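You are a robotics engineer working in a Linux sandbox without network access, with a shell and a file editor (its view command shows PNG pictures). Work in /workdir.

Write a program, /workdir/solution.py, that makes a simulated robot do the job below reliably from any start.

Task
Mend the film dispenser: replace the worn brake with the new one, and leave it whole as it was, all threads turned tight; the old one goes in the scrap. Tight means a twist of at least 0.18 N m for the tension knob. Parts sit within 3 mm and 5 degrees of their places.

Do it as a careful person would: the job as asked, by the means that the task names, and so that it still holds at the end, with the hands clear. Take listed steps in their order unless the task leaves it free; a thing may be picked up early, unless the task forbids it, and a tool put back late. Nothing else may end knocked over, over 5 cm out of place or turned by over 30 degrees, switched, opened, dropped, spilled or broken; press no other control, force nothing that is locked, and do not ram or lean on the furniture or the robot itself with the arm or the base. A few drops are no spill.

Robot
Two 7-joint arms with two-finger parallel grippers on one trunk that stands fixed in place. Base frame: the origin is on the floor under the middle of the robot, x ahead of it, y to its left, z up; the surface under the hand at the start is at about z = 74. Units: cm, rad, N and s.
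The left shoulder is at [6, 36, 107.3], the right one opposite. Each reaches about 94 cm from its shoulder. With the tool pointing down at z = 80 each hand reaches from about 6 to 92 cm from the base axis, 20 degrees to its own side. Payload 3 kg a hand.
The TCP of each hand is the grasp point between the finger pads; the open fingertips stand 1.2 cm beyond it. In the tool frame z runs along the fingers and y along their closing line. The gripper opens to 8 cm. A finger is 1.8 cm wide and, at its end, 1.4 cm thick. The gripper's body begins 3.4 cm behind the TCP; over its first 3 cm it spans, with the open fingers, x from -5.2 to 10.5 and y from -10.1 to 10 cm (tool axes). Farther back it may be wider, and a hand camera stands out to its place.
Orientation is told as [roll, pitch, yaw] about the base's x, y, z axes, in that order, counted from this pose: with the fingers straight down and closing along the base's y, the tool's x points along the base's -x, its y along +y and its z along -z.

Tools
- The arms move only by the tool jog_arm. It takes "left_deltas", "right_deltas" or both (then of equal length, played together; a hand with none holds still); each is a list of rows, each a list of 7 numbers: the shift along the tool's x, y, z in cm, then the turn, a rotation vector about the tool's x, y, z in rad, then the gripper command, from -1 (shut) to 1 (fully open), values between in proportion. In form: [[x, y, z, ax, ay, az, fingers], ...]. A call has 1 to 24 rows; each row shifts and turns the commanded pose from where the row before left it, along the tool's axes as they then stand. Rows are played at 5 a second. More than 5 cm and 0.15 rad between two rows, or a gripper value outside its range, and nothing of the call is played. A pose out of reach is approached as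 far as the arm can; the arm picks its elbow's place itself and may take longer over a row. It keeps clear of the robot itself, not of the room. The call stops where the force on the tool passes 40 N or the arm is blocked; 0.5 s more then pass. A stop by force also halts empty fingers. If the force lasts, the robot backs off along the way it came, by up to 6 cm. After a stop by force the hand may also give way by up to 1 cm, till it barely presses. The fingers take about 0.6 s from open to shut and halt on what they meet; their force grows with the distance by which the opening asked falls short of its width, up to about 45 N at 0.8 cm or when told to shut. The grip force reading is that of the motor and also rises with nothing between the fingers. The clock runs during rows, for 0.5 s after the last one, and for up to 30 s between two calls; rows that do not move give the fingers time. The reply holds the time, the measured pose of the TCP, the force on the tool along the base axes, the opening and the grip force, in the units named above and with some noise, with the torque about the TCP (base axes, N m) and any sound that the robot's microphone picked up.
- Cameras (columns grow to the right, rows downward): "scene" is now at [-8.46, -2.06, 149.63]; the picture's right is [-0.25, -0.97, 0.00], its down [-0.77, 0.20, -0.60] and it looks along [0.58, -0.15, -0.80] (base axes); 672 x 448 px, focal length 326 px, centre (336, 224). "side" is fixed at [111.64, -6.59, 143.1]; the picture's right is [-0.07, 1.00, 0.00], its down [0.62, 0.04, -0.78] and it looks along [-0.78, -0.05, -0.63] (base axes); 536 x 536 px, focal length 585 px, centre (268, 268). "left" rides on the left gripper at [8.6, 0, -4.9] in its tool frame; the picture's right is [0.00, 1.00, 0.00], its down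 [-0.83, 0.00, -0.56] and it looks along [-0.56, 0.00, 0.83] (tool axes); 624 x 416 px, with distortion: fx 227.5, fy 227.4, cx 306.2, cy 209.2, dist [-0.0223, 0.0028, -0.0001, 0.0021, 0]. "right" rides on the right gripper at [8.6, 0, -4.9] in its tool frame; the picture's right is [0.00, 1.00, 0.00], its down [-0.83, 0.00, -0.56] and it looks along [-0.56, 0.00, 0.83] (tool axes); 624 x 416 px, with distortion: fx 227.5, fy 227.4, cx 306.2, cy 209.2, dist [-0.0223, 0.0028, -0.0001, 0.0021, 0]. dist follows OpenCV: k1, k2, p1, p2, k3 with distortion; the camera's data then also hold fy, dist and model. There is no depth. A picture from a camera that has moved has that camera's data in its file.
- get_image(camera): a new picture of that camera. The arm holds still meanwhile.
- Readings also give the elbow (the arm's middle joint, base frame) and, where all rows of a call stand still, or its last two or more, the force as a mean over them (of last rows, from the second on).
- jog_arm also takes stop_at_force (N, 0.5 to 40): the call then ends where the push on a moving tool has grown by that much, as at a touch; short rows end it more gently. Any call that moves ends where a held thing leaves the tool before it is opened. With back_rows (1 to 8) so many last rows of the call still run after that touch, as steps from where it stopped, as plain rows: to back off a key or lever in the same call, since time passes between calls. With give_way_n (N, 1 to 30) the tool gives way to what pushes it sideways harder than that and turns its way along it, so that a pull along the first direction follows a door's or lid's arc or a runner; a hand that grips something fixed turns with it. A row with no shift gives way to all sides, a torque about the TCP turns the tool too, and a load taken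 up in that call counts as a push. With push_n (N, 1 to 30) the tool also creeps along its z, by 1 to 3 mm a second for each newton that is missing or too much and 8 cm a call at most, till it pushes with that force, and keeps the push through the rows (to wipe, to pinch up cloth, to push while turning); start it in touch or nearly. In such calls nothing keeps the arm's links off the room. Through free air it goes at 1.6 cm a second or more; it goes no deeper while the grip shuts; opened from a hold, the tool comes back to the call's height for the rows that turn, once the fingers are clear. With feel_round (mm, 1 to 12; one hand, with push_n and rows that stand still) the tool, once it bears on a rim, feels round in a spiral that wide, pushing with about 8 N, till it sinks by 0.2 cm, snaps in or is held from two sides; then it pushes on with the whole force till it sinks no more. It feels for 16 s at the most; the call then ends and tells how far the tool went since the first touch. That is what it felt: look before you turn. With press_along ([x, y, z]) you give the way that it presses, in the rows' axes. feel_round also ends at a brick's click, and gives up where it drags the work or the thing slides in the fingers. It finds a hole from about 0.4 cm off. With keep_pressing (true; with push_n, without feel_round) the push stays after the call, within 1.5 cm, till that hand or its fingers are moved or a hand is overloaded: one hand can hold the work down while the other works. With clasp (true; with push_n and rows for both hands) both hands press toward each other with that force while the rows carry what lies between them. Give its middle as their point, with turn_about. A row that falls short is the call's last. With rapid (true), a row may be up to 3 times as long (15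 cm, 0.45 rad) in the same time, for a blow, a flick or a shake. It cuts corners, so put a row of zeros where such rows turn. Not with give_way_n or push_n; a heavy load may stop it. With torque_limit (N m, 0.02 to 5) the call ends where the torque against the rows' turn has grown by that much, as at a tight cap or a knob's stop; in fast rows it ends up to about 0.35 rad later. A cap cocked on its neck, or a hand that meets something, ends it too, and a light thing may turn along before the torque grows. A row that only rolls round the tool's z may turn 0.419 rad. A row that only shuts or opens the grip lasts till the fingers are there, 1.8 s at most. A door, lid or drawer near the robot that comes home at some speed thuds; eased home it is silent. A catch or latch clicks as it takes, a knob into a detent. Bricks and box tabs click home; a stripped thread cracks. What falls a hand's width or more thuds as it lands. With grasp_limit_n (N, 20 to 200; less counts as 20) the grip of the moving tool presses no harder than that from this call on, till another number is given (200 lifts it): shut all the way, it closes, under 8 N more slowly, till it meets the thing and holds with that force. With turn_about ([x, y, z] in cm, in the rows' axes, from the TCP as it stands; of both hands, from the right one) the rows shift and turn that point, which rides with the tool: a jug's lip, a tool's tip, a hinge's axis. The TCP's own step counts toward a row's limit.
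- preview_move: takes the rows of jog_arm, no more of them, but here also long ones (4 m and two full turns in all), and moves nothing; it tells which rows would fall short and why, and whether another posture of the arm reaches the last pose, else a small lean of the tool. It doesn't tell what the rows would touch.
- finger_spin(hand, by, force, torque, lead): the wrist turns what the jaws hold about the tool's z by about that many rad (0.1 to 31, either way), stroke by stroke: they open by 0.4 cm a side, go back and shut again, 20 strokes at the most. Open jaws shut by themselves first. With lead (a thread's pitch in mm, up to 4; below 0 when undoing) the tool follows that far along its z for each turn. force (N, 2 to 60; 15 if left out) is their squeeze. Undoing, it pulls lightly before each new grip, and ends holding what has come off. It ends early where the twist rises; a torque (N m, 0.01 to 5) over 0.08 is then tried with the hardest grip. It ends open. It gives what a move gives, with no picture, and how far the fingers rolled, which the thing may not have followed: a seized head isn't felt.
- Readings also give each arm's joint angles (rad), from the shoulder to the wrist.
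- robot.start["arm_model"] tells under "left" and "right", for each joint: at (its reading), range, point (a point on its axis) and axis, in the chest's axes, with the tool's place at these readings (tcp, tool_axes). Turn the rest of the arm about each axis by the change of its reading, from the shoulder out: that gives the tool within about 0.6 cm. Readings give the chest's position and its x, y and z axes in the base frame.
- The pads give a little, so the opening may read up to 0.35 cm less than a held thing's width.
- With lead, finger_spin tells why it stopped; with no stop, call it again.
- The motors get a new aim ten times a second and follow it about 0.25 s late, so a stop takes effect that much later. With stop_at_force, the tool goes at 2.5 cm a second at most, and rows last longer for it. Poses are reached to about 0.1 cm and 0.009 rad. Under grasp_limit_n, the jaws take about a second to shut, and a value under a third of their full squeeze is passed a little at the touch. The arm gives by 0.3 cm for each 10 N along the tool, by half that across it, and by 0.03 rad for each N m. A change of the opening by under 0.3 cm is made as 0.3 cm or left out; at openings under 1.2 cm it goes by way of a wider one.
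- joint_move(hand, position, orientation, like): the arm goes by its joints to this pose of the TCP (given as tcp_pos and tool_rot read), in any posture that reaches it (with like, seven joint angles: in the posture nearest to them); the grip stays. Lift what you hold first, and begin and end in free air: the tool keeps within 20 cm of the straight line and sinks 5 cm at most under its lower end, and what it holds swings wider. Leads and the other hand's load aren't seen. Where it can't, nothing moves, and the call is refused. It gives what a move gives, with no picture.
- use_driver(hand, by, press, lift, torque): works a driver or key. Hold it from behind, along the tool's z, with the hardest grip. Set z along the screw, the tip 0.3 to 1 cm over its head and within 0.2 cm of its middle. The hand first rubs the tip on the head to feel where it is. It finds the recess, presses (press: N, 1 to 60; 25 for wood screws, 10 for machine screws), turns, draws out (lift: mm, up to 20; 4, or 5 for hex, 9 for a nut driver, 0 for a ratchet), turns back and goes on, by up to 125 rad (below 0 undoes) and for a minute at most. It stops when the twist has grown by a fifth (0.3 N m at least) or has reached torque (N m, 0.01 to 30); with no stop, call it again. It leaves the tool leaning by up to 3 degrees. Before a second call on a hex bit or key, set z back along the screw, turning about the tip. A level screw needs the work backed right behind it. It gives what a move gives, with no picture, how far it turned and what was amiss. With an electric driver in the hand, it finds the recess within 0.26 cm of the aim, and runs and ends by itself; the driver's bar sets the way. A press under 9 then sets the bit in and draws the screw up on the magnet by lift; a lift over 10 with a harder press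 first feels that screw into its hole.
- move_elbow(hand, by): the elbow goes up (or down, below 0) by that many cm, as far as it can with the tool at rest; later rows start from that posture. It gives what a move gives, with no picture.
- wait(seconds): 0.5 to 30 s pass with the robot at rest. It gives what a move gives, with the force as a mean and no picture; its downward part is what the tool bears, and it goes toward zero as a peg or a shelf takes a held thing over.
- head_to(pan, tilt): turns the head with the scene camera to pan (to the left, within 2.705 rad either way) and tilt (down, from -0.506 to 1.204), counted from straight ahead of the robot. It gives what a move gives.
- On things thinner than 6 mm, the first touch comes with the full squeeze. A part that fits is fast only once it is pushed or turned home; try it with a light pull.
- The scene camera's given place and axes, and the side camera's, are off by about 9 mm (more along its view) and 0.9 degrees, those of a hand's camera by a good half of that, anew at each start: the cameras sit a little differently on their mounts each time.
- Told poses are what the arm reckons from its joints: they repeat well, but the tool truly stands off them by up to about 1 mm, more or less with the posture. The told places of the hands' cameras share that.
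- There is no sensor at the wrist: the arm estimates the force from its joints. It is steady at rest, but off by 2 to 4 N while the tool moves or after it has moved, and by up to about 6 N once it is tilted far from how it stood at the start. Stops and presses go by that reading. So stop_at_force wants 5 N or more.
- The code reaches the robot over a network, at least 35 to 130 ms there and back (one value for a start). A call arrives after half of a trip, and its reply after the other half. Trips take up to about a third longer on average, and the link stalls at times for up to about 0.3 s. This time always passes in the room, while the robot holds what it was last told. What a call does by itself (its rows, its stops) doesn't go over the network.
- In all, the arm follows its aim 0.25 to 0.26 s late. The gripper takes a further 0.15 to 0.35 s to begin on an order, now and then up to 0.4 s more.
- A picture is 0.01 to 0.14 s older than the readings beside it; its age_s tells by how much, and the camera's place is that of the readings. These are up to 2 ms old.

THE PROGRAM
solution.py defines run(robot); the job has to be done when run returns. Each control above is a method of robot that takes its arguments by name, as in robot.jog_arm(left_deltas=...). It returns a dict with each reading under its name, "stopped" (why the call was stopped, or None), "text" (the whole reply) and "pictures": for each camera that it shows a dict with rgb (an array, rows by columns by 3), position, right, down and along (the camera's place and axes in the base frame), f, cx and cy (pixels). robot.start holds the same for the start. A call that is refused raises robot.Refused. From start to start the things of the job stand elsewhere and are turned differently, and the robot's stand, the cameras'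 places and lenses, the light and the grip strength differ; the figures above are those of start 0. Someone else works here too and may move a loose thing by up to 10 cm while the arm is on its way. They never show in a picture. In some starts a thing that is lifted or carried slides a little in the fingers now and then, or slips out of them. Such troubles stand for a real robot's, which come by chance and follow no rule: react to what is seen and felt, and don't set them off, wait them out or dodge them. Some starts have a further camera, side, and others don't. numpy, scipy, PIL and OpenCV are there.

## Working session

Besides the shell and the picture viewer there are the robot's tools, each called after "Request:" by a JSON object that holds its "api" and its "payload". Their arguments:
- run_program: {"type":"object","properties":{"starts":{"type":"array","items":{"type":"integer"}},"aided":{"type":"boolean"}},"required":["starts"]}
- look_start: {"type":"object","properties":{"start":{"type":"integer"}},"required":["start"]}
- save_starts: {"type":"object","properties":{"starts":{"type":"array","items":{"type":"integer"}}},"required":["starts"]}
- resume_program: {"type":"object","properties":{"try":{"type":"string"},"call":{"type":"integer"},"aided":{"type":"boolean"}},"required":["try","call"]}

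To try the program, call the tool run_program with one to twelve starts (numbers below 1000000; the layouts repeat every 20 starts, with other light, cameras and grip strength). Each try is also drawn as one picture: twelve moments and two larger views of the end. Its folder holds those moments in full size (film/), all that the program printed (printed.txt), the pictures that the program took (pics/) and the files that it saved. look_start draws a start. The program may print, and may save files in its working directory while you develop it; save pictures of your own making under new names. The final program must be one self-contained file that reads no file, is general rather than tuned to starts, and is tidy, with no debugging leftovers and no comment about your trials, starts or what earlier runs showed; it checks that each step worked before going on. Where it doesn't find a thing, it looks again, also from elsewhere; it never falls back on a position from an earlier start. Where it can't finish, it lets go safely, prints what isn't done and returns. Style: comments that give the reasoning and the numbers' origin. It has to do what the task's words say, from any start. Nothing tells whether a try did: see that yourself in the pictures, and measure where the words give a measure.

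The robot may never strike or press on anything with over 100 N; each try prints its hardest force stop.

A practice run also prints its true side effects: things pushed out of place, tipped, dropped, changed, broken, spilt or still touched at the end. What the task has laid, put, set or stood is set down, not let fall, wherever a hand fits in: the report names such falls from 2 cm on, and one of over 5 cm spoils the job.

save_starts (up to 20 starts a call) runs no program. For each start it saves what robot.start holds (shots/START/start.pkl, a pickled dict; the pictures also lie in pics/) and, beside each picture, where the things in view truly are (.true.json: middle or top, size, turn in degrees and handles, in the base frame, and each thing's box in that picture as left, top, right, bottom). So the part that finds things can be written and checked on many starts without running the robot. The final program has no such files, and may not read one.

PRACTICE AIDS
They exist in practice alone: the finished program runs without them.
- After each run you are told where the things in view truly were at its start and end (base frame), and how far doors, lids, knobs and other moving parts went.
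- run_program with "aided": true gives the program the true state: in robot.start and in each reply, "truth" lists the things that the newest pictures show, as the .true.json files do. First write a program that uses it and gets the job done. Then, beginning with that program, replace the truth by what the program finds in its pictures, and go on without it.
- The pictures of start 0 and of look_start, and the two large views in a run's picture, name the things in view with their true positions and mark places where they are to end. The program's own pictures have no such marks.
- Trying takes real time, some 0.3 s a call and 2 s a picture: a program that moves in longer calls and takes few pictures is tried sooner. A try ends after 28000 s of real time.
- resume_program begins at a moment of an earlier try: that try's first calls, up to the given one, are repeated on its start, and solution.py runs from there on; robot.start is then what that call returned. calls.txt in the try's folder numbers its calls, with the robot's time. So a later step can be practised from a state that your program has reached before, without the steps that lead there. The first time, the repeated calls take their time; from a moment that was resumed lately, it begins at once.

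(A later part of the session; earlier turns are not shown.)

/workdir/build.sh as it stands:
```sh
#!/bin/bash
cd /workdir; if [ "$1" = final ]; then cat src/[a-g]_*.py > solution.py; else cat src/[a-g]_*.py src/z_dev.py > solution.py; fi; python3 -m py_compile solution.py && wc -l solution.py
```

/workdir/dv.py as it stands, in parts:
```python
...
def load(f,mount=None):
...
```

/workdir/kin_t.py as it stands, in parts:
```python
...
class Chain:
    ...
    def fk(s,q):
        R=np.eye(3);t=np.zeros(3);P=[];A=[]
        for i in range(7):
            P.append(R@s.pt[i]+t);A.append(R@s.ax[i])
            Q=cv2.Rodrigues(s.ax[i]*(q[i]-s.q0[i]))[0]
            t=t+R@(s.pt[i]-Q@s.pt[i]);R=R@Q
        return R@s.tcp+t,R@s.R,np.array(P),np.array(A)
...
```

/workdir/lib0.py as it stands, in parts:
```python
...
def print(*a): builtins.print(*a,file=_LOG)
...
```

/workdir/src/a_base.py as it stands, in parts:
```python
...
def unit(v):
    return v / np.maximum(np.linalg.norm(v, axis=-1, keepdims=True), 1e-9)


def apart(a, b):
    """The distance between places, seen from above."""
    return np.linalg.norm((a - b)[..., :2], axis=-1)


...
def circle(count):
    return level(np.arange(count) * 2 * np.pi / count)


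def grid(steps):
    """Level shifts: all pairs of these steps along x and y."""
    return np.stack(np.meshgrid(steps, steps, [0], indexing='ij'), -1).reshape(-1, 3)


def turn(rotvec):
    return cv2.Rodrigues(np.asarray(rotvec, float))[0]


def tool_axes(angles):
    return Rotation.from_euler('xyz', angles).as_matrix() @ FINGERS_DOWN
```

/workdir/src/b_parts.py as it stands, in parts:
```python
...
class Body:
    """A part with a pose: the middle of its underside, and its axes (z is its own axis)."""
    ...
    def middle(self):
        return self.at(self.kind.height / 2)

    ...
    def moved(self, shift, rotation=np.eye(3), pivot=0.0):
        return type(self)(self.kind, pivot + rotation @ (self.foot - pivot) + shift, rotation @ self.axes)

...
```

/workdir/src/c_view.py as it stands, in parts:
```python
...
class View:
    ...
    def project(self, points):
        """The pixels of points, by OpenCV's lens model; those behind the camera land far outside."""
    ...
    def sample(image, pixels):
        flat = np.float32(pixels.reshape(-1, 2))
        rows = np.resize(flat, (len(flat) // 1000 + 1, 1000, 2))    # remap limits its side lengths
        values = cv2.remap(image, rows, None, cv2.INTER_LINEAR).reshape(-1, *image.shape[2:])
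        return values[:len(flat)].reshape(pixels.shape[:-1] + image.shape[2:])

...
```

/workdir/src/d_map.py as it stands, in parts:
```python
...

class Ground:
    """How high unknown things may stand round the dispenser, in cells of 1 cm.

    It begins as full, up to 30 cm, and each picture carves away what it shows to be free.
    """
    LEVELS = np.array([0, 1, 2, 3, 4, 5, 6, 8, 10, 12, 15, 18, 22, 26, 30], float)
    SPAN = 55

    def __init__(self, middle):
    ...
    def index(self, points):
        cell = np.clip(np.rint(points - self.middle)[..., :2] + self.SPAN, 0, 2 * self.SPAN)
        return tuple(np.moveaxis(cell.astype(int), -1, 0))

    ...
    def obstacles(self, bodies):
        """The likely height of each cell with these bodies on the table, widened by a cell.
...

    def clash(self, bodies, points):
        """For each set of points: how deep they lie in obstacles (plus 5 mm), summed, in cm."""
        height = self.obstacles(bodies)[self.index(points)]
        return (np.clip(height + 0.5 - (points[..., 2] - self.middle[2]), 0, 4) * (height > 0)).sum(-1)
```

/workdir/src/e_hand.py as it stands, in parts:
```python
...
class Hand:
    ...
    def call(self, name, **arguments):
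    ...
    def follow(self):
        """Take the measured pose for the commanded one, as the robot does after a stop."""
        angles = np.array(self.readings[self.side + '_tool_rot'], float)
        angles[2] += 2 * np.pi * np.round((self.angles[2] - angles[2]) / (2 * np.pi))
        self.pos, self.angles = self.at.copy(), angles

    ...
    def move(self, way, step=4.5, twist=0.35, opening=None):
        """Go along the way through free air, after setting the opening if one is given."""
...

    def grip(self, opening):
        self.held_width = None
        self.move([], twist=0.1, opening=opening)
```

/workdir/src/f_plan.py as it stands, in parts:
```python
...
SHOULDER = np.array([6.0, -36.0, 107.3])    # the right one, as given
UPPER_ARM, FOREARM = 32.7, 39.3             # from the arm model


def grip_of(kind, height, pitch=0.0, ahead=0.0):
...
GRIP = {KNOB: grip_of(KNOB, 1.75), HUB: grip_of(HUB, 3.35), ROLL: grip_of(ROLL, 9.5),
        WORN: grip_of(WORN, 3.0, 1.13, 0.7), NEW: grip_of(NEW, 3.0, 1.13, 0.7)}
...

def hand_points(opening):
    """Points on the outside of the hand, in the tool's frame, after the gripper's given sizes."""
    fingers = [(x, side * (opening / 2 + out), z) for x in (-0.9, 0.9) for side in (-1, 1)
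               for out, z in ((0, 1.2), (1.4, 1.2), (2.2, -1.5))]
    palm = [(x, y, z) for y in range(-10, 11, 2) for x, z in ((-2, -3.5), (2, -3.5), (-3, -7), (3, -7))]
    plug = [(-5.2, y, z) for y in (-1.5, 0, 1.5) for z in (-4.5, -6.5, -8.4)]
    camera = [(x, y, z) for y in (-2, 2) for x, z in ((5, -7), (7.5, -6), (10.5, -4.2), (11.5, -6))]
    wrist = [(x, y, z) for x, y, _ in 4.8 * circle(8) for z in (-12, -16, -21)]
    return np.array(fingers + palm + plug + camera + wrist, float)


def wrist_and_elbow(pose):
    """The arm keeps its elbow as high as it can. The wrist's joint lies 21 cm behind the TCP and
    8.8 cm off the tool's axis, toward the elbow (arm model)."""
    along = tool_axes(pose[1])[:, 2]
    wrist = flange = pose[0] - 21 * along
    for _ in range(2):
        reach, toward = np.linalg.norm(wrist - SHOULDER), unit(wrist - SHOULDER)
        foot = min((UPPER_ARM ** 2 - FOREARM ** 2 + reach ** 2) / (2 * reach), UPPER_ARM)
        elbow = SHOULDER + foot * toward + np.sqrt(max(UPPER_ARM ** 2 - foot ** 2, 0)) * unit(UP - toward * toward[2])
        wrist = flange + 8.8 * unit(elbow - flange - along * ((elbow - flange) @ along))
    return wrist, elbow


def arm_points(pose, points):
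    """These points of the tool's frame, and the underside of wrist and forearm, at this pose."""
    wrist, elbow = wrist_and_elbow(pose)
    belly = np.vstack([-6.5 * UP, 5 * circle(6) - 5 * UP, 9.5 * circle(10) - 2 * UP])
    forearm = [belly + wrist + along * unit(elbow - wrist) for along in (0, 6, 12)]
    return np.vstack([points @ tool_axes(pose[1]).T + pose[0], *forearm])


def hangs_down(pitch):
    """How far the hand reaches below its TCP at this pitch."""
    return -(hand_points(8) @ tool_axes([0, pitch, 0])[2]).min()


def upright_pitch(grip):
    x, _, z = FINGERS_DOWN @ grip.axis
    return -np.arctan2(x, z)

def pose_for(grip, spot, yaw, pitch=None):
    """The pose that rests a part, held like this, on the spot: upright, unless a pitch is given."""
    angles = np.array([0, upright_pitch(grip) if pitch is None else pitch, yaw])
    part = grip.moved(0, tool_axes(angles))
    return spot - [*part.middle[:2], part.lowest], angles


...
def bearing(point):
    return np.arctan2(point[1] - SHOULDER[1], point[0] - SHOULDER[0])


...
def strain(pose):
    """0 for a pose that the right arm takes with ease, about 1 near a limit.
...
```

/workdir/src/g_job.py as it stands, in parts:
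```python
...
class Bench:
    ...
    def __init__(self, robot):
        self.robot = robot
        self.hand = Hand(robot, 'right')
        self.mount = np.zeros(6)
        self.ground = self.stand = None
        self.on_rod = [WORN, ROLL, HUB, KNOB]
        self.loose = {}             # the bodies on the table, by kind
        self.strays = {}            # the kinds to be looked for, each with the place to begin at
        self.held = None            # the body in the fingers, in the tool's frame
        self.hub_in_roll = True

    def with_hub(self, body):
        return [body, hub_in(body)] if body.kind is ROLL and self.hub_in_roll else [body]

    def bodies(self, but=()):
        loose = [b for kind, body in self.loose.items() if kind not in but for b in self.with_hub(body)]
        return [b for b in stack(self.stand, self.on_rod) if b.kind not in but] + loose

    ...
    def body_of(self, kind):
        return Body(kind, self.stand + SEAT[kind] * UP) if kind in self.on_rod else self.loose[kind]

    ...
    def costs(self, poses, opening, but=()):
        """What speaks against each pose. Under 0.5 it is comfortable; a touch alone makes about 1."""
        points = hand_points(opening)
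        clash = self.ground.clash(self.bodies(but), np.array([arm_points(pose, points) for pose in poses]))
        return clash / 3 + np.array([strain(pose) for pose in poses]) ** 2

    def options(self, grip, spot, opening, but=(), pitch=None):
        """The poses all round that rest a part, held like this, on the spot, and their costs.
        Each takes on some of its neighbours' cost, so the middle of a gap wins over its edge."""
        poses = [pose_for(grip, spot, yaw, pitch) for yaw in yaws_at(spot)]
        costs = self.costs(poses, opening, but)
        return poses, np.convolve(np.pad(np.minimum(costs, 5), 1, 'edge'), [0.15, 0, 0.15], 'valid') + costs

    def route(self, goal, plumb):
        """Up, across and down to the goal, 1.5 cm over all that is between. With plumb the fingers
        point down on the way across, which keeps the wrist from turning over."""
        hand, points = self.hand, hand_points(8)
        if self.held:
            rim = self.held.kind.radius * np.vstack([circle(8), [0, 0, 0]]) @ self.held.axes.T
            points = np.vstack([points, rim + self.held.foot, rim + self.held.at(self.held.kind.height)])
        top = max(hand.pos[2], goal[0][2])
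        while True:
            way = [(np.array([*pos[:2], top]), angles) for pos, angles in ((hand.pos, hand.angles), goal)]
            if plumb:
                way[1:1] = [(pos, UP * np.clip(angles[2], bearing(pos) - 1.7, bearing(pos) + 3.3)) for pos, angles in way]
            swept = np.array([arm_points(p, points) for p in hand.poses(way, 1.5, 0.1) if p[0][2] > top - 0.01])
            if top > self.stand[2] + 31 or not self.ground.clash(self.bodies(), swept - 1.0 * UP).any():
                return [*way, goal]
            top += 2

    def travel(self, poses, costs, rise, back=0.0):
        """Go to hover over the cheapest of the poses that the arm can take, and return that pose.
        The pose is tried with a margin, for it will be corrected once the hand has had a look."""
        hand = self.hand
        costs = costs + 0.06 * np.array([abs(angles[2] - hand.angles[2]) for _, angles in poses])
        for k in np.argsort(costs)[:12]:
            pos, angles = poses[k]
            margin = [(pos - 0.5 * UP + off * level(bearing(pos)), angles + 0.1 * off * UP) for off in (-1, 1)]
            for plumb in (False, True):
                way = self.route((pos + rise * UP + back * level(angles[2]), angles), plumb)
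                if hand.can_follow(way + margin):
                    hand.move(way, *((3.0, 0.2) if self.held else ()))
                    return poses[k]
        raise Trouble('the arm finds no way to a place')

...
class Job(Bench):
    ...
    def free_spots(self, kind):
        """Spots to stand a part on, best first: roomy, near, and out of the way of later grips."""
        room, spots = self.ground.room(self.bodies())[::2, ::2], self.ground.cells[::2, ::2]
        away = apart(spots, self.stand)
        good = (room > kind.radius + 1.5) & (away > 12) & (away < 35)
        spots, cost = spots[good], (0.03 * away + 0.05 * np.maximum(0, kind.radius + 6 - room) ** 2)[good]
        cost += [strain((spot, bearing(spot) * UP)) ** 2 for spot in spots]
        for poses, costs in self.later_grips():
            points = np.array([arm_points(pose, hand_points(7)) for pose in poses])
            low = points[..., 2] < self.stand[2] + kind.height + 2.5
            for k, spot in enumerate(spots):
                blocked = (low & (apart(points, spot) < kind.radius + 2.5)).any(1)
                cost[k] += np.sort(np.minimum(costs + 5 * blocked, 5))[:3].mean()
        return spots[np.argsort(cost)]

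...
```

```bash
cd /workdir; cat > t.py <<'E'
from dv import *
from kin_t import Chain
c=Chain(pickle.load(open('shots/0/start.pkl','rb')),'right')
print(c.pt,c.ax,c.q0,c.lo,c.hi,c.tcp,c.R)
def predict(pos,ang):
    along=tool_axes(ang)[:,2]; wrist=flange=pos-21*along
    for _ in range(4):
        reach,toward=np.linalg.norm(wrist-SHOULDER),unit(wrist-SHOULDER)
        foot=min((UPPER_ARM**2-FOREARM**2+reach**2)/(2*reach),UPPER_ARM)
        up=unit(UP-toward*toward[2])
        elbow=SHOULDER+foot*toward+np.sqrt(max(UPPER_ARM**2-foot**2,0))*up
        fore=turn(0.21*np.cross(up,toward))@unit(elbow-wrist)
        hinge=unit(np.cross(fore,along))
        wrist=flange+8.8*np.cross(along,hinge)
    return wrist,elbow,fore,hinge
rows=[]
for f in sorted(glob.glob('runs/01[56]_start*/p*.pkl')):
    L=pickle.load(open(f,'rb'))['last']; q=np.array(L['right_joint angles']); ang=np.array(L['right_tool_rot']); pos=np.array(L['right_tcp_pos'])
    t,R,P,A=c.fk(q); w,e,fo,h=predict(pos,ang)
    tw=(ang[2]-bearing(pos)+np.pi)%(2*np.pi)-np.pi
    rows.append((abs(ang[1])>.25,np.linalg.norm(w-P[5]),np.linalg.norm(e-P[3]),np.degrees(np.arccos(-fo@A[4])),np.degrees(np.arccos(h@A[5]))))
    if abs(ang[1])>.25 and 'survey' not in f and 'seat' not in f: print(f[9:-4].ljust(22),'p %.2f tw %5.2f'%(ang[1],tw),'q',q[[2,4,5]],'dw',w-P[5],'de %.1f'%rows[-1][2],'fore %.0f hinge %.0f'%rows[-1][3:],'A6z %.2f'%A[5][2])
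r=np.array(rows)
for k in (0,1): print(np.percentile(r[r[:,0]==k,1:],[50,90,100],axis=0))
E
python3 t.py
```

```text
[[  6.   -36.   107.29]
 [  6.   -36.   107.29]
 [ -2.48 -35.76 137.73]
 [  5.46 -35.81 139.94]
 [ 42.3  -36.21 126.33]
 [ 42.3  -36.21 126.33]
 [ 51.1  -36.31 115.63]] [[ 0.    0.    1.  ]
 [ 0.03  1.    0.  ]
 [-0.27  0.01  0.96]
 [ 0.01  1.   -0.01]
 [ 0.84 -0.01 -0.54]
 [ 0.01  1.    0.  ]
 [-0.    0.   -1.  ]] [-0.03 -0.27  0.02  2.41  0.01  1.01 -0.01] [-2.86 -1.73 -2.86  0.1  -2.86 -0.58 -3.65] [2.86 1.73 2.86 3.04 2.86 3.12 2.08] [ 51.1  -36.31 105.63] [[-1. -0. -0.]
 [-0.  1.  0.]
 [ 0.  0. -1.]]
start1/p13_approach    p 1.13 tw  1.91 q [ 1.75 -0.38  0.53] dw [2.66 2.3  3.56] de 28.2 fore 45 hinge 147 A6z -0.83
start1/p14_scrap       p 0.80 tw -2.16 q [1.77 2.   1.57] dw [0.43 0.28 0.65] de 27.7 fore 50 hinge 175 A6z 0.59
start1/p15_scrap       p 0.81 tw -2.26 q [1.87 2.08 1.44] dw [0.56 0.72 0.99] de 25.6 fore 47 hinge 172 A6z 0.64
start1/p16_approach    p 1.14 tw -2.39 q [2.03 2.42 1.57] dw [ 2.92 -0.09  1.96] de 25.8 fore 43 hinge 157 A6z 0.66
start4/p13_approach    p 1.13 tw -1.48 q [0.08 0.96 1.47] dw [ 0.2  -0.24  0.22] de 0.9 fore 2 hinge 179 A6z 0.60
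start4/p14_scrap       p 0.80 tw -1.62 q [0.08 0.84 1.13] dw [ 0.16 -0.02  0.31] de 1.0 fore 2 hinge 179 A6z 0.58
start4/p15_scrap       p 0.80 tw -1.74 q [0.12 0.9  1.01] dw [0.17 0.02 0.35] de 1.5 fore 3 hinge 178 A6z 0.60
start4/p16_approach    p 1.14 tw -1.46 q [-0.02  1.02  1.4 ] dw [ 0.04 -0.29  0.13] de 0.4 fore 0 hinge 179 A6z 0.44
start6/p13_approach    p 1.13 tw  2.16 q [ 0.43 -1.67  1.1 ] dw [-0.24  0.05  0.15] de 2.9 fore 5 hinge 180 A6z -0.52
start6/p14_scrap       p 0.80 tw -2.03 q [0.2  1.11 0.76] dw [ 0.17 -0.04  0.31] de 2.3 fore 4 hinge 178 A6z 0.60
start6/p15_scrap       p 0.80 tw -2.13 q [0.29 1.1  0.63] dw [0.23 0.16 0.48] de 3.8 fore 7 hinge 177 A6z 0.63
start6/p16_approach    p 1.13 tw  1.39 q [ 0.44 -1.04  1.5 ] dw [-0.85  0.06 -0.02] de 6.1 fore 10 hinge 175 A6z -0.21
start0/p13_approach    p 1.12 tw  0.09 q [ 0.32 -0.17  2.03] dw [-0.48  1.05  0.16] de 4.3 fore 7 hinge 173 A6z 0.07
start0/p14_scrap       p 0.81 tw -1.88 q [0.2  1.12 0.84] dw [ 0.16 -0.08  0.32] de 1.7 fore 3 hinge 179 A6z 0.52
start0/p15_scrap       p 0.80 tw -2.01 q [0.29 1.2  0.71] dw [ 0.25 -0.03  0.38] de 3.1 fore 6 hinge 178 A6z 0.53
start0/p16_approach    p 1.14 tw -0.69 q [0.07 0.37 1.45] dw [0.33 0.07 0.21] de 0.9 fore 2 hinge 179 A6z 0.15
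start2/p13_approach    p 1.14 tw -1.59 q [0.34 0.99 1.31] dw [ 0.35 -0.01  0.32] de 3.3 fore 6 hinge 177 A6z 0.56
start2/p14_scrap       p 0.80 tw -2.16 q [0.44 1.26 0.57] dw [ 0.28 -0.06  0.48] de 4.5 fore 8 hinge 178 A6z 0.57
start2/p15_scrap       p 0.80 tw -2.27 q [0.48 1.26 0.44] dw [0.18 0.13 0.52] de 6.2 fore 11 hinge 177 A6z 0.60
start2/p16_approach    p 1.14 tw -1.72 q [0.33 1.14 1.12] dw [ 0.37 -0.05  0.2 ] de 3.5 fore 6 hinge 178 A6z 0.29
start3/p13_approach    p 1.14 tw  1.36 q [ 0.04 -0.86  1.47] dw [-0.15  0.3   0.09] de 0.3 fore nan hinge 180 A6z -0.38
start3/p14_scrap       p 0.80 tw -2.16 q [-0.24  1.46  0.76] dw [-0.06 -0.29  0.09] de 2.1 fore 3 hinge 179 A6z 0.52
start3/p15_scrap       p 0.80 tw -2.27 q [-0.14  1.55  0.68] dw [-0.02 -0.22  0.26] de 1.7 fore 3 hinge 179 A6z 0.54
start3/p16_approach    p 1.13 tw  1.51 q [-0.04 -1.03  1.35] dw [-0.07  0.22  0.15] de 0.5 fore 1 hinge 179 A6z -0.45
start5/p13_approach    p 1.13 tw  1.77 q [ 0.04 -1.23  1.27] dw [-0.28  0.1   0.11] de 0.3 fore nan hinge 180 A6z -0.48
start5/p14_scrap       p 0.80 tw  1.79 q [-0.02 -1.03  0.98] dw [-0.12  0.07  0.18] de 0.2 fore 0 hinge 180 A6z -0.56
start5/p18_scrap       p 0.80 tw  1.79 q [ 0.11 -1.08  1.03] dw [-0.43  0.07  0.17] de 1.4 fore 2 hinge 179 A6z -0.54
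start5/p19_scrap       p 0.80 tw  1.92 q [ 0.06 -1.16  0.92] dw [-0.25  0.06  0.1 ] de 0.9 fore 1 hinge 179 A6z -0.56
start5/p20_approach    p 1.14 tw  0.98 q [-0.05 -0.61  1.6 ] dw [0.08 0.22 0.11] de 0.7 fore 2 hinge 179 A6z -0.36
start7/p13_approach    p 1.13 tw -0.83 q [0.72 0.22 1.73] dw [-0.11  2.03  1.27] de 10.5 fore 17 hinge 164 A6z 0.60
start7/p14_scrap       p 0.80 tw -2.02 q [0.74 0.89 0.55] dw [0.55 0.86 1.12] de 9.3 fore 16 hinge 171 A6z 0.63
start7/p15_scrap       p 0.80 tw -2.14 q [0.73 0.86 0.42] dw [0.66 1.08 1.35] de 10.8 fore 19 hinge 168 A6z 0.65
start7/p16_approach    p 1.13 tw  1.25 q [ 0.62 -1.2   1.84] dw [-1.08  0.42 -0.34] de 10.1 fore 18 hinge 171 A6z -0.35
start7/p17_approach    p 1.12 tw  1.09 q [ 0.61 -1.12  1.9 ] dw [-1.23  0.57 -0.48] de 9.5 fore 18 hinge 171 A6z -0.32
start7/p36_approach    p -0.60 tw -1.47 q [-0.94 -0.27  0.52] dw [3.24 0.36 2.05] de 14.3 fore 21 hinge 155 A6z -0.52
start7/p37_approach    p -0.61 tw  2.45 q [ 1.19 -0.71  1.58] dw [-2.99  3.22  2.01] de 18.3 fore 32 hinge 149 A6z 0.48
start7/p49_approach    p -0.60 tw -1.47 q [-1.23  0.91  0.73] dw [ 7.91 -3.12  5.95] de 34.7 fore 47 hinge 108 A6z -0.52
start7/p53_approach    p 1.00 tw  1.66 q [-1.02 -0.39  0.71] dw [2.6  1.7  2.36] de 20.4 fore 33 hinge 154 A6z -0.69
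start7/p57_approach    p 0.29 tw  1.99 q [-0.78  0.35  0.39] dw [ 3.69 -4.27  2.01] de 14.3 fore 17 hinge 140 A6z -0.25
start7/p58_approach    p 0.39 tw  1.95 q [-0.84  0.28  0.33] dw [ 4.82 -3.95  2.88] de 16.2 fore 20 hinge 134 A6z -0.35
start7/p59_approach    p 0.41 tw  1.96 q [-0.85  0.26  0.34] dw [ 4.75 -3.79  2.99] de 16.4 fore 20 hinge 135 A6z -0.37
start7/p60_approach    p 0.40 tw  1.97 q [-0.84  0.24  0.35] dw [ 4.57 -3.64  2.86] de 15.9 fore 20 hinge 137 A6z -0.36
start7/p61_approach    p 0.80 tw  2.19 q [-1.06  0.16 -0.03] dw [ 7.17 -0.23  6.74] de 27.2 fore 40 hinge 112 A6z -0.70
start8/p13_approach    p 1.13 tw  2.43 q [ 0.12 -1.85  0.78] dw [-0.23  0.15  0.26] de 1.6 fore 3 hinge 179 A6z -0.67
start8/p14_scrap       p 0.81 tw  2.52 q [ 0.25 -1.47  0.58] dw [-0.19 -0.1   0.17] de 3.4 fore 7 hinge 180 A6z -0.71
start8/p15_scrap       p 0.81 tw  2.58 q [ 0.25 -1.31  0.57] dw [-0.25  0.02  0.15] de 3.0 fore 6 hinge 180 A6z -0.72
[[  0.53   1.35   1.81 177.29]
 [  2.9    8.91  11.82 179.44]
 [  6.96  30.07  46.55 179.59]]
[[  0.44   2.58    nan 178.06]
 [  4.95  19.75    nan 179.51]
 [ 10.38  34.73    nan 179.57]]/workdir/t.py:21: RuntimeWarning: invalid value encountered in arccos
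  rows.append((abs(ang[1])>.25,np.linalg.norm(w-P[5]),np.linalg.norm(e-P[3]),np.degrees(np.arccos(-fo@A[4])),np.degrees(np.arccos(h@A[5]))))
```

```bash
cd /workdir; cp -r src /tmp/src_016; python3 - <<'E'
import re
def sub(f,a,b):
    s=open(f).read(); assert s.count(a)==1,(f,a,s.count(a)); open(f,'w').write(s.replace(a,b))
def between(f,a,z,b):
    s=open(f).read(); i=s.index(a); j=s.index(z,i); open(f,'w').write(s[:i]+b+s[j:])
F='src/f_plan.py'
between(F,"def hand_points(","def hangs_down(",'''def hand_points(opening):
    """Points on the outside of the hand, in the tool's frame, after the gripper's given sizes."""
    fingers = [(x, side * (opening / 2 + out), z) for x in (-0.9, 0.9) for side in (-1, 1)
               for out, z in ((0, 1.2), (1.4, 1.2), (2.2, -1.5))]
    palm = [(side * x, y, z) for y in np.linspace(-10, 10, 9) for side in (-1, 1)
            for x, z in ((2, -3.5), (3, -7), (3, -10.5), (3, -14))]
    plug = [(-5.2, y, z) for y in (-1.5, 0, 1.5) for z in (-4.5, -6.5, -8.4)]
    camera = [(x, y, z) for y in (-2, 2) for x, z in ((5, -7), (7.5, -6), (10.5, -4.2), (11.5, -6))]
    return np.array(fingers + palm + plug + camera, float)


def posture(pose):
    """With the elbow as high as it can be: elbow, wrist, the forearm's axis and the wrist's hinge.

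    By the arm model, the hinge lies 21 cm behind the TCP and 8.8 cm off the tool's axis, and the
    forearm's axis passes over the elbow's joint, by 0.21 rad as seen from the wrist.
    """
    along = tool_axes(pose[1])[:, 2]
    wrist = flange = pose[0] - 21 * along
    for _ in range(3):
        reach, toward = np.linalg.norm(wrist - SHOULDER), unit(wrist - SHOULDER)
        foot = min((UPPER_ARM ** 2 - FOREARM ** 2 + reach ** 2) / (2 * reach), UPPER_ARM)
        upward = unit(UP - toward * toward[2])
        elbow = SHOULDER + foot * toward + np.sqrt(max(UPPER_ARM ** 2 - foot ** 2, 0)) * upward
        back = turn(0.21 * np.cross(upward, toward)) @ unit(elbow - wrist)
        hinge = unit(np.cross(along, back))
        wrist = flange + 8.8 * np.cross(hinge, along)
    return elbow, wrist, back, hinge


def arm_points(pose, points):
    """These points of the tool's frame, and the underside of wrist and forearm, at this pose.

    The links are taken as balls, 1 cm larger than they are. The forearm holds the hinge by a
    cheek on one side, which stands out 13 cm and may hang as low as a slanting hand.
    """
    axes = tool_axes(pose[1])
    _, wrist, back, hinge = posture(pose)
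    balls = [(pose[0] - behind * axes[:, 2], 5.3) for behind in (14, 18, 22, 25)]
    balls += [(wrist + up * back + out * hinge, radius) for up, out, radius in
              ((0, -1, 6), (0, 4, 6), (0, 9, 6.5), (6, 8, 5.5), (12, 6, 5.5), (18, 3, 6), (24, 0, 6.5))]
    return np.vstack([points @ axes.T + pose[0], *(middle + radius * BOWL for middle, radius in balls)])


''')
sub(F,"UPPER_ARM, FOREARM = 32.7, 39.3             # from the arm model\n","UPPER_ARM, FOREARM = 32.7, 39.3             # from the arm model\nBOWL = np.vstack([-UP, 0.71 * (circle(8) - UP), circle(12)])    # the lower half of a unit ball\n")
sub('src/d_map.py','''        """For each set of points: how deep they lie in obstacles (plus 5 mm), summed, in cm."""
        height = self.obstacles(bodies)[self.index(points)]
        return (np.clip(height + 0.5 - (points[..., 2] - self.middle[2]), 0, 4) * (height > 0)).sum(-1)''',
'''        """For each set of points: how deep they lie in the table or in obstacles (plus 5 mm), summed."""
        height = self.obstacles(bodies)[self.index(points)]
        return np.clip(height + 0.5 * (height > 0) - (points[..., 2] - self.middle[2]), 0, 4).sum(-1)''')
E
cat > t.py <<'E'
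from dv import *
K={k.name:k for k in (DISC,ROD,WORN,NEW,ROLL,HUB,KNOB,TRAY)}
def bench(f):
    v=load(f); st=v.d['state']; b=Job.__new__(Job); b.stand=st['stand']; b.on_rod=[K[n] for n in st['on_rod']]; b.hub_in_roll=st['hub']; b.blocked=[]
    b.loose={K[n]:(Tray if K[n] is TRAY else Body)(K[n],*x) for n,x in st['loose'].items()}
    m,h,vo=pickle.load(open(os.path.dirname(f)+'/ground.pkl','rb')); b.ground=Ground(m); b.ground.height=h; b.ground.votes=vo; b.held=None
    return v,b
if __name__=='__main__':
  for r in sorted(glob.glob('runs/01[56]_start*')):
    for f in sorted(glob.glob(r+'/p*_approach.pkl')):
        v,b=bench(f); ang=np.array(v.d['last']['right_tool_rot'])
        if ang[1]<1.1: continue
        kind=WORN if WORN in b.on_rod else NEW; but=(DISC,ROD,WORN) if kind is WORN else (NEW,)
        poses,costs=b.options(GRIP[kind],b.body_of(kind).foot,6.1,but)
        used=pose_for(GRIP[kind],b.body_of(kind).foot,ang[2]); P=arm_points(used,hand_points(6.1))
        print(f[9:-4].ljust(20),'used tw %5.2f clash %5.1f low %.1f | best %.2f tw %5.2f  n<.5: %d'%((ang[2]-bearing(used[0])+np.pi)%(2*np.pi)-np.pi,b.ground.clash(b.bodies(but),P),P[-231:,2].min()-74,costs.min(),poses[costs.argmin()][1][2]-bearing(used[0]),(costs<.5).sum()))
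  v,b=bench('runs/016_start8/p15_scrap.pkl'); poses,costs=b.options(GRIP[NEW],b.loose[NEW].foot,6.1,(NEW,)); print(np.array([p[1][2] for p in poses])); print(costs)
E
python3 t.py
```

```text
start1/p13_approach  used tw  1.91 clash   0.0 low 5.3 | best 0.00 tw  0.86  n<.5: 16
start1/p16_approach  used tw -2.39 clash   4.0 low 3.7 | best 0.80 tw -2.26  n<.5: 0
start4/p13_approach  used tw -1.47 clash   0.0 low 5.2 | best 0.00 tw -1.60  n<.5: 9
start4/p16_approach  used tw -1.46 clash   0.0 low 3.6 | best 0.00 tw -1.73  n<.5: 15
start6/p13_approach  used tw  2.16 clash   0.0 low 5.3 | best 0.00 tw  1.25  n<.5: 15
start6/p16_approach  used tw  1.39 clash   4.0 low 3.7 | best 0.02 tw  1.64  n<.5: 4
start0/p13_approach  used tw  0.09 clash   0.0 low 5.3 | best 0.00 tw -1.62  n<.5: 13
start0/p16_approach  used tw -0.68 clash   0.0 low 3.7 | best 0.00 tw -0.68  n<.5: 10
start2/p13_approach  used tw -1.59 clash  12.0 low 5.3 | best 0.00 tw -1.99  n<.5: 7
start2/p16_approach  used tw -1.72 clash   0.0 low 3.7 | best 0.10 tw -1.73  n<.5: 3
start3/p13_approach  used tw  1.37 clash   0.0 low 5.3 | best 0.00 tw  0.46  n<.5: 13
start3/p16_approach  used tw  1.51 clash   0.0 low 3.7 | best 0.01 tw  1.51  n<.5: 8
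start5/p13_approach  used tw  1.77 clash   0.0 low 5.3 | best 0.00 tw -1.76  n<.5: 31
start5/p20_approach  used tw  0.98 clash   0.0 low 3.7 | best 0.00 tw  0.73  n<.5: 2
start7/p13_approach  used tw -0.83 clash  12.0 low 5.3 | best 0.00 tw -1.74  n<.5: 16
start7/p16_approach  used tw  1.25 clash   8.9 low 3.7 | best 0.00 tw -2.02  n<.5: 8
start7/p17_approach  used tw  1.09 clash   0.6 low 3.7 | best 0.00 tw -2.02  n<.5: 8
start8/p13_approach  used tw  2.42 clash   0.0 low 5.3 | best 0.00 tw  2.31  n<.5: 5
[-2.76 -2.63 -2.5  -2.37 -2.23 -2.1  -1.97 -1.84 -1.71 -1.58 -1.45 -1.32 -1.19 -1.06 -0.93 -0.79 -0.66 -0.53 -0.4  -0.27 -0.14 -0.01  0.12  0.25  0.38  0.51
  0.65  0.78  0.91  1.04  1.17  1.3   1.43  1.56  1.69  1.82  1.95  2.08  2.22  2.35  2.48  2.61  2.74  2.87  3.    3.13  3.26  3.39  3.52  3.66]
[14.41  6.49  7.86  4.8   3.18  4.87  6.7   8.32 14.14 11.02  9.76  9.75 10.95  9.71  8.87 10.85 12.24 14.25 15.48 15.81 17.08 19.98 23.65 40.96 61.01 60.7
 57.36 53.71 39.27 28.64 20.63 13.79 14.54 15.53 19.32 13.12 12.48 11.5  10.07 16.19 17.73 12.5  18.96 19.84 21.7  26.98 24.89 21.72 15.97 10.38]
```

```bash
cd /workdir; cat > t2.py <<'E'
from t import *
from kin_t import Chain
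c=Chain(pickle.load(open('shots/0/start.pkl','rb')),'right')
for f,dz in (('runs/016_start5/p20_approach.pkl',-6),('runs/016_start7/p16_approach.pkl',-3.3),('runs/016_start7/p17_approach.pkl',-6)):
    v,b=bench(f); q=np.array(v.d['last']['right_joint angles']); t,R,P,A=c.fk(q); P=P+[0,0,dz]
    print(f,'tcp',t+[0,0,dz],'wrist',P[5],'hinge',A[5],'fore',-A[4],'flange',P[6], 'along',R[:,2])
    for k,x in b.loose.items(): print('  ',k.name,x.foot)
    print('   stand',b.stand)
    top=b.loose[ROLL].foot+[0,0,11.2]
    rim=top+2.7*circle(24); d=rim-P[5]; loc=np.c_[d@-A[4],d@A[5],d@np.cross(A[4],A[5])]; i=np.linalg.norm(loc-[0,6,0],axis=1).argmin(); print('  roll rim in back/hinge/other',loc[i], 'tool',(rim[i]-t-[0,0,dz])@R)
    d=b.stand+[0,0,15.3]-P[5]; print('  rod tip',d@-A[4],d@A[5],d@np.cross(A[4],A[5]),'tool',(b.stand+[0,0,15.3]-t-[0,0,dz])@R)
E
python3 t2.py; sed -n '/^> take new brake/,/^> seat/p' runs/016_start5/log.txt | cut -c1-170
```

```text
runs/016_start5/p20_approach.pkl tcp [ 47.59 -12.2   77.22] wrist [45.16  3.34 93.3 ] hinge [-0.9   0.23 -0.36] fore [-0.42 -0.39  0.82] flange [48.2  -3.16 81.45] along [-0.06 -0.9  -0.42]
   new brake [ 47.72 -12.89  74.02]
   tension knob [33.84 15.2  74.02]
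   film roll [41.91 23.27 74.02]
   scrap tray [51.54  9.36 74.02]
   worn brake [51.24  9.15 74.42]
   stand [34.86  0.23 74.02]
  roll rim in back/hinge/other [-11.92   9.78  11.6 ] tool [ -6.36   7.91 -32.67]
  rod tip 2.3119969041871737 10.034475688378796 -5.06049283007343 tool [  6.15  13.52 -15.57]
runs/016_start7/p16_approach.pkl tcp [ 58.05 -16.22  79.66] wrist [53.98 -1.09 95.79] hinge [-0.93  0.12 -0.35] fore [-0.34 -0.64  0.69] flange [57.63 -7.17 83.89] along [ 0.04 -0.9  -0.42]
   new brake [ 58.06 -16.99  74.03]
   scrap tray [47.99 12.67 74.03]
   tension knob [32.82  6.31 74.04]
   film roll [30.85 -7.57 74.04]
   worn brake [48.1  12.4  74.44]
   stand [43.81 -2.56 74.04]
  roll rim in back/hinge/other [ 3.37 22.07 -8.24] tool [  0.6   24.14 -11.86]
  rod tip -0.06542329990066972 11.52300919241902 -3.802655632655539 tool [  2.7   13.59 -17.06]
runs/016_start7/p17_approach.pkl tcp [ 58.33 -15.93  77.02] wrist [56.41 -0.64 93.4 ] hinge [-0.92  0.23 -0.32] fore [-0.39 -0.65  0.65] flange [59.06 -6.95 81.36] along [-0.07 -0.9  -0.43]
   new brake [ 57.98 -16.94  74.03]
   scrap tray [47.99 12.67 74.03]
   tension knob [32.82  6.31 74.04]
   film roll [30.85 -7.57 74.04]
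   worn brake [48.1  12.4  74.44]
   stand [43.81 -2.56 74.04]
  roll rim in back/hinge/other [ 7.43 22.66 -8.28] tool [  4.48  25.79 -10.45]
  rod tip 3.5546579175748874 12.425918955654947 -3.439478390739035 tool [  6.06  15.47 -16.29]
> take new brake  190.8
  119 jog_ 193.3 47.52 -12.24 83.18 | -0.01 1.14 1.50 F -1 0 -2 Tz 0.03 w 7.94 0 
= travel cost 0.00 (min 0.00) pitch 1.13 twist 0.99
  120 pic 20 approach
= measure_loose True 0.99/0 0.10/0 ERR new brake -0.05 -0.11 0.02 tilt 0.0/0
  121 jog_ 194.7 47.77 -12.07 81.94 | -0.00 1.13 1.51 F -1 0 -2 Tz 0.15 w 6.04 0 
  122 jog_ 195.5 47.66 -12.09 82.13 | 0.01 1.13 1.51 F -0 1 -2 Tz -0.13 w 6.04 0 
  123 jog_ 196.2 47.64 -12.11 81.98 | 0.01 1.13 1.51 F -1 0 -2 Tz 0.01 w 6.04 0 
  124 jog_ 199.4 47.66 -12.07 76.95 | 0.01 1.13 1.51 F -0 1 -2 Tz 0.16 w 6.04 0  the right forearm leant on something, up to 4 N
  125 jog_ 201.1 47.69 -12.07 77.06 | 0.01 1.13 1.51 F 0 0 -2 Tz -0.03 w 3.5 44  the right forearm leant on something, up to 10 N
  126 jog_ 203.7 47.64 -12.11 80.00 | 0.01 1.13 1.52 F 0 -1 -2 Tz -0.1 w 3.5 43 rel -1.0 -0.1 1.2 t0 the right forearm leant on something, up to 7 N
> seat new brake 203.7
```

```bash
cd /workdir; cat > ed.py <<'E'
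def sub(f,a,b):
    f='src/'+f; s=open(f).read(); assert s.count(a)==1,(f,a,s.count(a)); open(f,'w').write(s.replace(a,b))
def between(f,a,z,b):
    f='src/'+f; s=open(f).read(); assert s.count(a)==1,(f,a,s.count(a)); i=s.index(a); j=s.index(z,i) if z else len(s); open(f,'w').write(s[:i]+b+s[j:])
F='f_plan.py'; G='g_job.py'; D='d_map.py'; H='e_hand.py'; C='c_view.py'; B='b_parts.py'; Z='z_dev.py'
E
python3 - <<'E'
from ed import *
sub(F,"BOWL = np.vstack([-UP, 0.71 * (circle(8) - UP), circle(12)])    # the lower half of a unit ball\n","")
between(F,"def arm_points(","def hangs_down(",'''def arm_shape(pose, points):
    """These points of the tool's frame, then wrist and forearm as balls: rows of x, y, z, radius.

    The forearm holds the hinge by a cheek on one side, which stands out 13 cm.
    """
    axes = tool_axes(pose[1])
    _, wrist, back, hinge = posture(pose)
    balls = [pose[0] - behind * axes[:, 2] for behind in (14, 18, 22, 25)]
    balls += [wrist + up * back + out * hinge
              for up, out in ((0, -1), (0, 4), (0, 8.5), (5, 7.5), (10, 6.5), (15, 4), (20, 1), (25, 0))]
    return np.c_[np.vstack([points @ axes.T + pose[0], balls]), [0] * len(points) + [LINK] * len(balls)]


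''')
between(D,"    def clash(",None,'''    def clash(self, bodies, shapes):
        """For each shape of the arm: how deep it lies in the table or in obstacles (plus 5 mm),
        summed over its points. A ball stands for a wide surface, and counts threefold."""
        height = self.obstacles(bodies)
        height += 0.5 * (height > 0)
        off = apart(grid(np.arange(-5, 6)), 0).reshape(11, 11)
        rolled = ndimage.grey_dilation(height, footprint=off < LINK, structure=np.sqrt(abs(LINK ** 2 - off ** 2)))
        cells, ball = self.index(shapes[..., :3]), shapes[..., 3] > 0
        depth = np.where(ball, rolled[cells], height[cells]) + self.middle[2] - shapes[..., 2]
        return (np.clip(depth, 0, 4) * (1 + 2 * ball)).sum(-1)
''')
sub(D,"class Ground:","LINK = 5.3      # the radius of the wrist's and the forearm's links\n\n\nclass Ground:")

# hand: elbow
sub(H,"    def grip(self, opening):",'''    def raise_elbow(self):
        """The arm picks its elbow's place itself, but the plans count on the highest one."""
        highest = posture((self.at, self.angles))[0]
        if np.linalg.norm(self.readings[self.side + '_elbow'] - highest) > 6:
            self.call('move_elbow', hand=self.side, by=highest[2] - self.readings[self.side + '_elbow'][2] + 1)

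    def grip(self, opening):''')

sub(G,'''        clash = self.ground.clash(self.bodies(but), np.array([arm_points(pose, points) for pose in poses]))
        return clash / 3 + np.array([strain(pose) for pose in poses]) ** 2
''','''        clash = self.ground.clash(self.bodies(but), np.array([arm_shape(pose, points) for pose in poses]))
        failed = [any(apart(pos, was[0]) < 4 and np.linalg.norm(angles - was[1]) < 0.5 for was in self.failed_at)
                  for pos, angles in poses]
        return clash / 3 + np.array([strain(pose) for pose in poses]) ** 2 + 2 * np.array(failed)
''')
sub(G,'''        self.hub_in_roll = True

''','''        self.hub_in_roll = True
        self.failed_at = []         # the poses at which a step went wrong: others are tried first

''')
sub(G,'''            swept = np.array([arm_points(p, points) for p in hand.poses(way, 1.5, 0.1) if p[0][2] > top - 0.01])
            if top > self.stand[2] + 31 or not self.ground.clash(self.bodies(), swept - 1.0 * UP).any():''',
'''            swept = [arm_shape((pos - UP, angles), points) for pos, angles in hand.poses(way, 1.5, 0.1) if pos[2] > top - 0.01]
            if top > self.stand[2] + 31 or not self.ground.clash(self.bodies(), np.array(swept)).any():''')
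sub(G,'''        hand = self.hand
        costs = costs + 0.06''','''        hand = self.hand
        hand.follow()
        pace = (3.0, 0.2) if self.held else (4.5, 0.35)
        costs = costs + 0.06''')
sub(G,'''                    hand.move(way, *((3.0, 0.2) if self.held else ()))
''','''                    hand.move(way[:-1], *pace)
                    hand.raise_elbow()
                    hand.move(way[-1:], *pace)
''')
sub(G,'''            points = np.array([arm_points(pose, hand_points(7)) for pose in poses])
            low = points[..., 2] < self.stand[2] + kind.height + 2.5
            for k, spot in enumerate(spots):
                blocked = (low & (apart(points, spot) < kind.radius + 2.5)).any(1)
''','''            shapes = np.array([arm_shape(pose, hand_points(7)) for pose in poses])
            low = shapes[..., 2] - shapes[..., 3] < self.stand[2] + kind.height + 2.5
            for k, spot in enumerate(spots):
                blocked = (low & (apart(shapes[..., :3], spot) < shapes[..., 3] + kind.radius + 2.5)).any(1)
''')
E
sed -i 's/P=arm_points(used/P=arm_shape(used/; s/P\[-231:,2\].min()-74/P[-12:,2].min()-74-5.3/; s/b.blocked=\[\]/b.failed_at=[]/' t.py; python3 t.py
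```

```text
start1/p13_approach  used tw  1.91 clash   0.0 low 5.3 | best 0.00 tw  0.99  n<.5: 14
start1/p16_approach  used tw -2.39 clash   4.0 low 3.7 | best 0.80 tw -2.26  n<.5: 0
start4/p13_approach  used tw -1.47 clash   0.0 low 5.2 | best 0.00 tw -1.60  n<.5: 9
start4/p16_approach  used tw -1.46 clash   1.3 low 3.6 | best 0.01 tw -0.95  n<.5: 12
start6/p13_approach  used tw  2.16 clash   0.0 low 5.3 | best 0.00 tw  1.25  n<.5: 15
start6/p16_approach  used tw  1.39 clash   4.0 low 3.7 | best 0.02 tw  1.64  n<.5: 4
start0/p13_approach  used tw  0.09 clash   0.0 low 5.3 | best 0.00 tw -1.62  n<.5: 12
start0/p16_approach  used tw -0.68 clash   0.0 low 3.7 | best 0.00 tw -0.68  n<.5: 9
start2/p13_approach  used tw -1.59 clash   4.0 low 5.3 | best 0.00 tw -1.99  n<.5: 7
start2/p16_approach  used tw -1.72 clash   0.0 low 3.7 | best 0.10 tw -1.73  n<.5: 3
start3/p13_approach  used tw  1.37 clash   0.0 low 5.3 | best 0.00 tw  0.46  n<.5: 13
start3/p16_approach  used tw  1.51 clash   1.0 low 3.7 | best 0.06 tw  1.78  n<.5: 7
start5/p13_approach  used tw  1.77 clash   0.0 low 5.3 | best 0.00 tw -1.76  n<.5: 30
start5/p20_approach  used tw  0.98 clash   6.5 low 3.7 | best 0.00 tw  0.73  n<.5: 2
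start7/p13_approach  used tw -0.83 clash  12.0 low 5.3 | best 0.00 tw -1.74  n<.5: 13
start7/p16_approach  used tw  1.25 clash  20.0 low 3.7 | best 0.00 tw -2.15  n<.5: 8
start7/p17_approach  used tw  1.09 clash   1.6 low 3.7 | best 0.00 tw -2.15  n<.5: 8
start8/p13_approach  used tw  2.42 clash   0.0 low 5.3 | best 0.00 tw  2.31  n<.5: 5
[-2.76 -2.63 -2.5  -2.37 -2.23 -2.1  -1.97 -1.84 -1.71 -1.58 -1.45 -1.32 -1.19 -1.06 -0.93 -0.79 -0.66 -0.53 -0.4  -0.27 -0.14 -0.01  0.12  0.25  0.38  0.51
  0.65  0.78  0.91  1.04  1.17  1.3   1.43  1.56  1.69  1.82  1.95  2.08  2.22  2.35  2.48  2.61  2.74  2.87  3.    3.13  3.26  3.39  3.52  3.66]
[17.34 12.21  7.91  5.19  3.76  7.94  7.67 14.74 19.83 20.29 14.6  12.12 13.   12.19  9.47 10.85 12.24 14.25 15.48 15.81 17.08 17.31 20.98 32.96 36.91 40.56
 31.94 27.33 23.37 23.57 19.69 13.79 17.46 23.62 21.49 22.29 20.64 19.7  12.52 20.23 15.95 12.02 24.92 23.61 18.06 20.26 20.71 20.42 18.9  16.11]
```

```bash
cd /workdir; cat > t2.py <<'E'
from dv import *
def slide(view,knob):
    slides=np.arange(-1.5,1.5,0.05)
    bores=knob.at(KNOB.height+slides[:,None])[:,None]
    light=[view.sample(view.light,view.project(bores+r*circle(12)@knob.axes.T)).mean(1) for r in (0.35,0.7)]
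    d=light[1]-light[0]
    return slides[d.argmax()],d.max(),np.sort(d[abs(slides-slides[d.argmax()])>.6])[-1]
for r in sorted(glob.glob('runs/01[56]_start*')):
    last=None
    for f in sorted(glob.glob(r+'/p*_seat.pkl')):
        v=load(f); h=v.d['state']['held']
        if h and h[0]=='tension knob':
            if abs(h[1][2]-1.75)<.15: last=h; first=1
            elif f.startswith('runs/016_start7/p2'): first=0
            else: continue
            b=Body(KNOB,last[1],last[2]).moved(v.tcp,v.R)
            print(f[9:-4],last[1],'slide %.2f contrast %.2f next %.2f'%slide(v,b),'true rel',(np.array(v.truth['tension knob']['centre'])-b.middle)@v.R)
E
python3 t2.py; grep -h "measure_held" runs/01[56]_start*/log.txt | grep -v knob | cut -c16-140
```

```text
start1/p21_seat [ 0.04 -0.    1.75] slide 0.15 contrast 1.06 next 0.08 true rel [-0.14 -0.02 -0.  ]
start4/p21_seat [0.02 0.   1.78] slide 0.15 contrast 1.42 next 0.03 true rel [-0.11 -0.07 -0.06]
start6/p22_seat [-0.04  0.01  1.81] slide -0.10 contrast 0.79 next 0.06 true rel [ 0.12 -0.02  0.02]
start0/p22_seat [-0.05 -0.    1.79] slide -0.05 contrast 1.18 next 0.12 true rel [ 0.12  0.02 -0.  ]
start2/p21_seat [-0.    0.    1.77] slide 0.15 contrast 0.66 next 0.11 true rel [-0.04 -0.05  0.05]
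start3/p21_seat [-0.07 -0.    1.74] slide 0.10 contrast 0.43 next 0.17 true rel [-0.14 -0.04 -0.01]
start5/p25_seat [-0.01  0.    1.79] slide 0.10 contrast 0.63 next 0.04 true rel [-0.01  0.06  0.  ]
start5/p26_seat [-0.44  0.02  1.89] slide 0.00 contrast 0.73 next 0.04 true rel [ 0.38  0.09 -0.1 ]
start7/p22_seat [0.05 0.   1.76] slide 0.15 contrast 0.59 next 0.08 true rel [ 0.03 -0.05 -0.11]
start7/p23_seat [0.05 0.   1.76] slide -0.05 contrast 0.55 next 0.09 true rel [ 0.05 -0.03  0.11]
start7/p24_seat [0.05 0.   1.76] slide 0.00 contrast 0.54 next 0.10 true rel [0.04 0.   0.04]
start7/p25_seat [0.05 0.   1.76] slide 0.00 contrast 0.48 next 0.09 true rel [0.05 0.01 0.07]
start7/p26_seat [0.05 0.   1.76] slide -0.05 contrast 0.50 next 0.10 true rel [ 0.2  -0.04  0.08]
start7/p27_seat [0.05 0.   1.76] slide 0.00 contrast 0.49 next 0.11 true rel [ 0.2  -0.06  0.04]
start7/p66_seat [0.02 0.   1.69] slide 0.05 contrast 0.54 next 0.08 true rel [-0.02 -0.04 -0.  ]
start7/p76_seat [-0.  -0.   1.8] slide 0.05 contrast 0.58 next 0.08 true rel [-0.06  0.02 -0.  ]
start7/p86_seat [0.07 0.   1.79] slide 0.05 contrast 0.62 next 0.08 true rel [ 0.05 -0.03  0.05]
start7/p95_seat [0.04 0.   1.78] slide 0.15 contrast 0.53 next 0.07 true rel [-0.02 -0.01  0.02]
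True foot -2.27 0.04 2.19 axis 0.91 -0.00 -0.42 ERR new brake -0.07 -0.10 0.09 tilt 0.4/1
True foot -0.04 0.11 9.49 axis 0.02 -0.00 -1.00 ERR film roll -0.09 -0.08 0.10 tilt 0.8/0
True foot -2.29 -0.04 1.85 axis 0.90 0.00 -0.43 ERR new brake -0.01 0.01 -0.02 tilt 0.1/0
True foot 0.09 -0.01 9.41 axis 0.01 -0.00 -1.00 ERR film roll -0.06 -0.07 0.06 tilt 0.6/1
True foot -2.42 -0.02 1.87 axis 0.90 0.00 -0.43 ERR new brake -0.09 0.12 0.10 tilt 0.4/1
True foot -2.27 -0.05 1.90 axis 0.90 0.00 -0.43 ERR new brake -0.03 0.16 0.09 tilt 0.3/1
True foot -0.05 -0.13 9.38 axis 0.01 0.00 -1.00 ERR film roll 0.06 0.08 0.19 tilt 0.8/0
True foot -2.27 -0.03 1.95 axis 0.90 0.00 -0.43 ERR new brake 0.10 -0.05 0.07 tilt 0.3/0
True foot -0.08 -0.02 9.39 axis 0.01 -0.00 -1.00 ERR film roll 0.13 -0.09 0.00 tilt 0.9/0
True foot -2.26 -0.03 1.96 axis 0.90 -0.00 -0.43 ERR new brake -0.03 -0.13 0.11 tilt 0.0/0
True foot -0.02 -0.12 9.49 axis 0.01 0.00 -1.00 ERR film roll -0.12 -0.05 0.10 tilt 0.3/0
True foot -2.32 0.04 1.95 axis 0.90 0.00 -0.43 ERR new brake 0.06 -0.18 0.07 tilt 0.3/0
True foot 0.12 0.04 9.30 axis 0.01 -0.00 -1.00 ERR film roll 0.07 -0.17 0.20 tilt 0.7/0
True foot -2.32 0.01 1.88 axis 0.90 0.00 -0.43 ERR new brake -0.03 -0.05 0.10 tilt 0.4/0
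True foot 0.12 0.04 9.31 axis 0.01 0.00 -1.00 ERR film roll -0.06 -0.17 0.15 tilt 0.5/0
True foot -2.44 -0.04 1.85 axis 0.91 0.00 -0.42 ERR new brake 0.08 -0.03 0.06 tilt 0.4/0
True foot -0.19 -0.11 9.41 axis 0.02 0.00 -1.00 ERR film roll 0.12 -0.16 0.13 tilt 1.0/0
```

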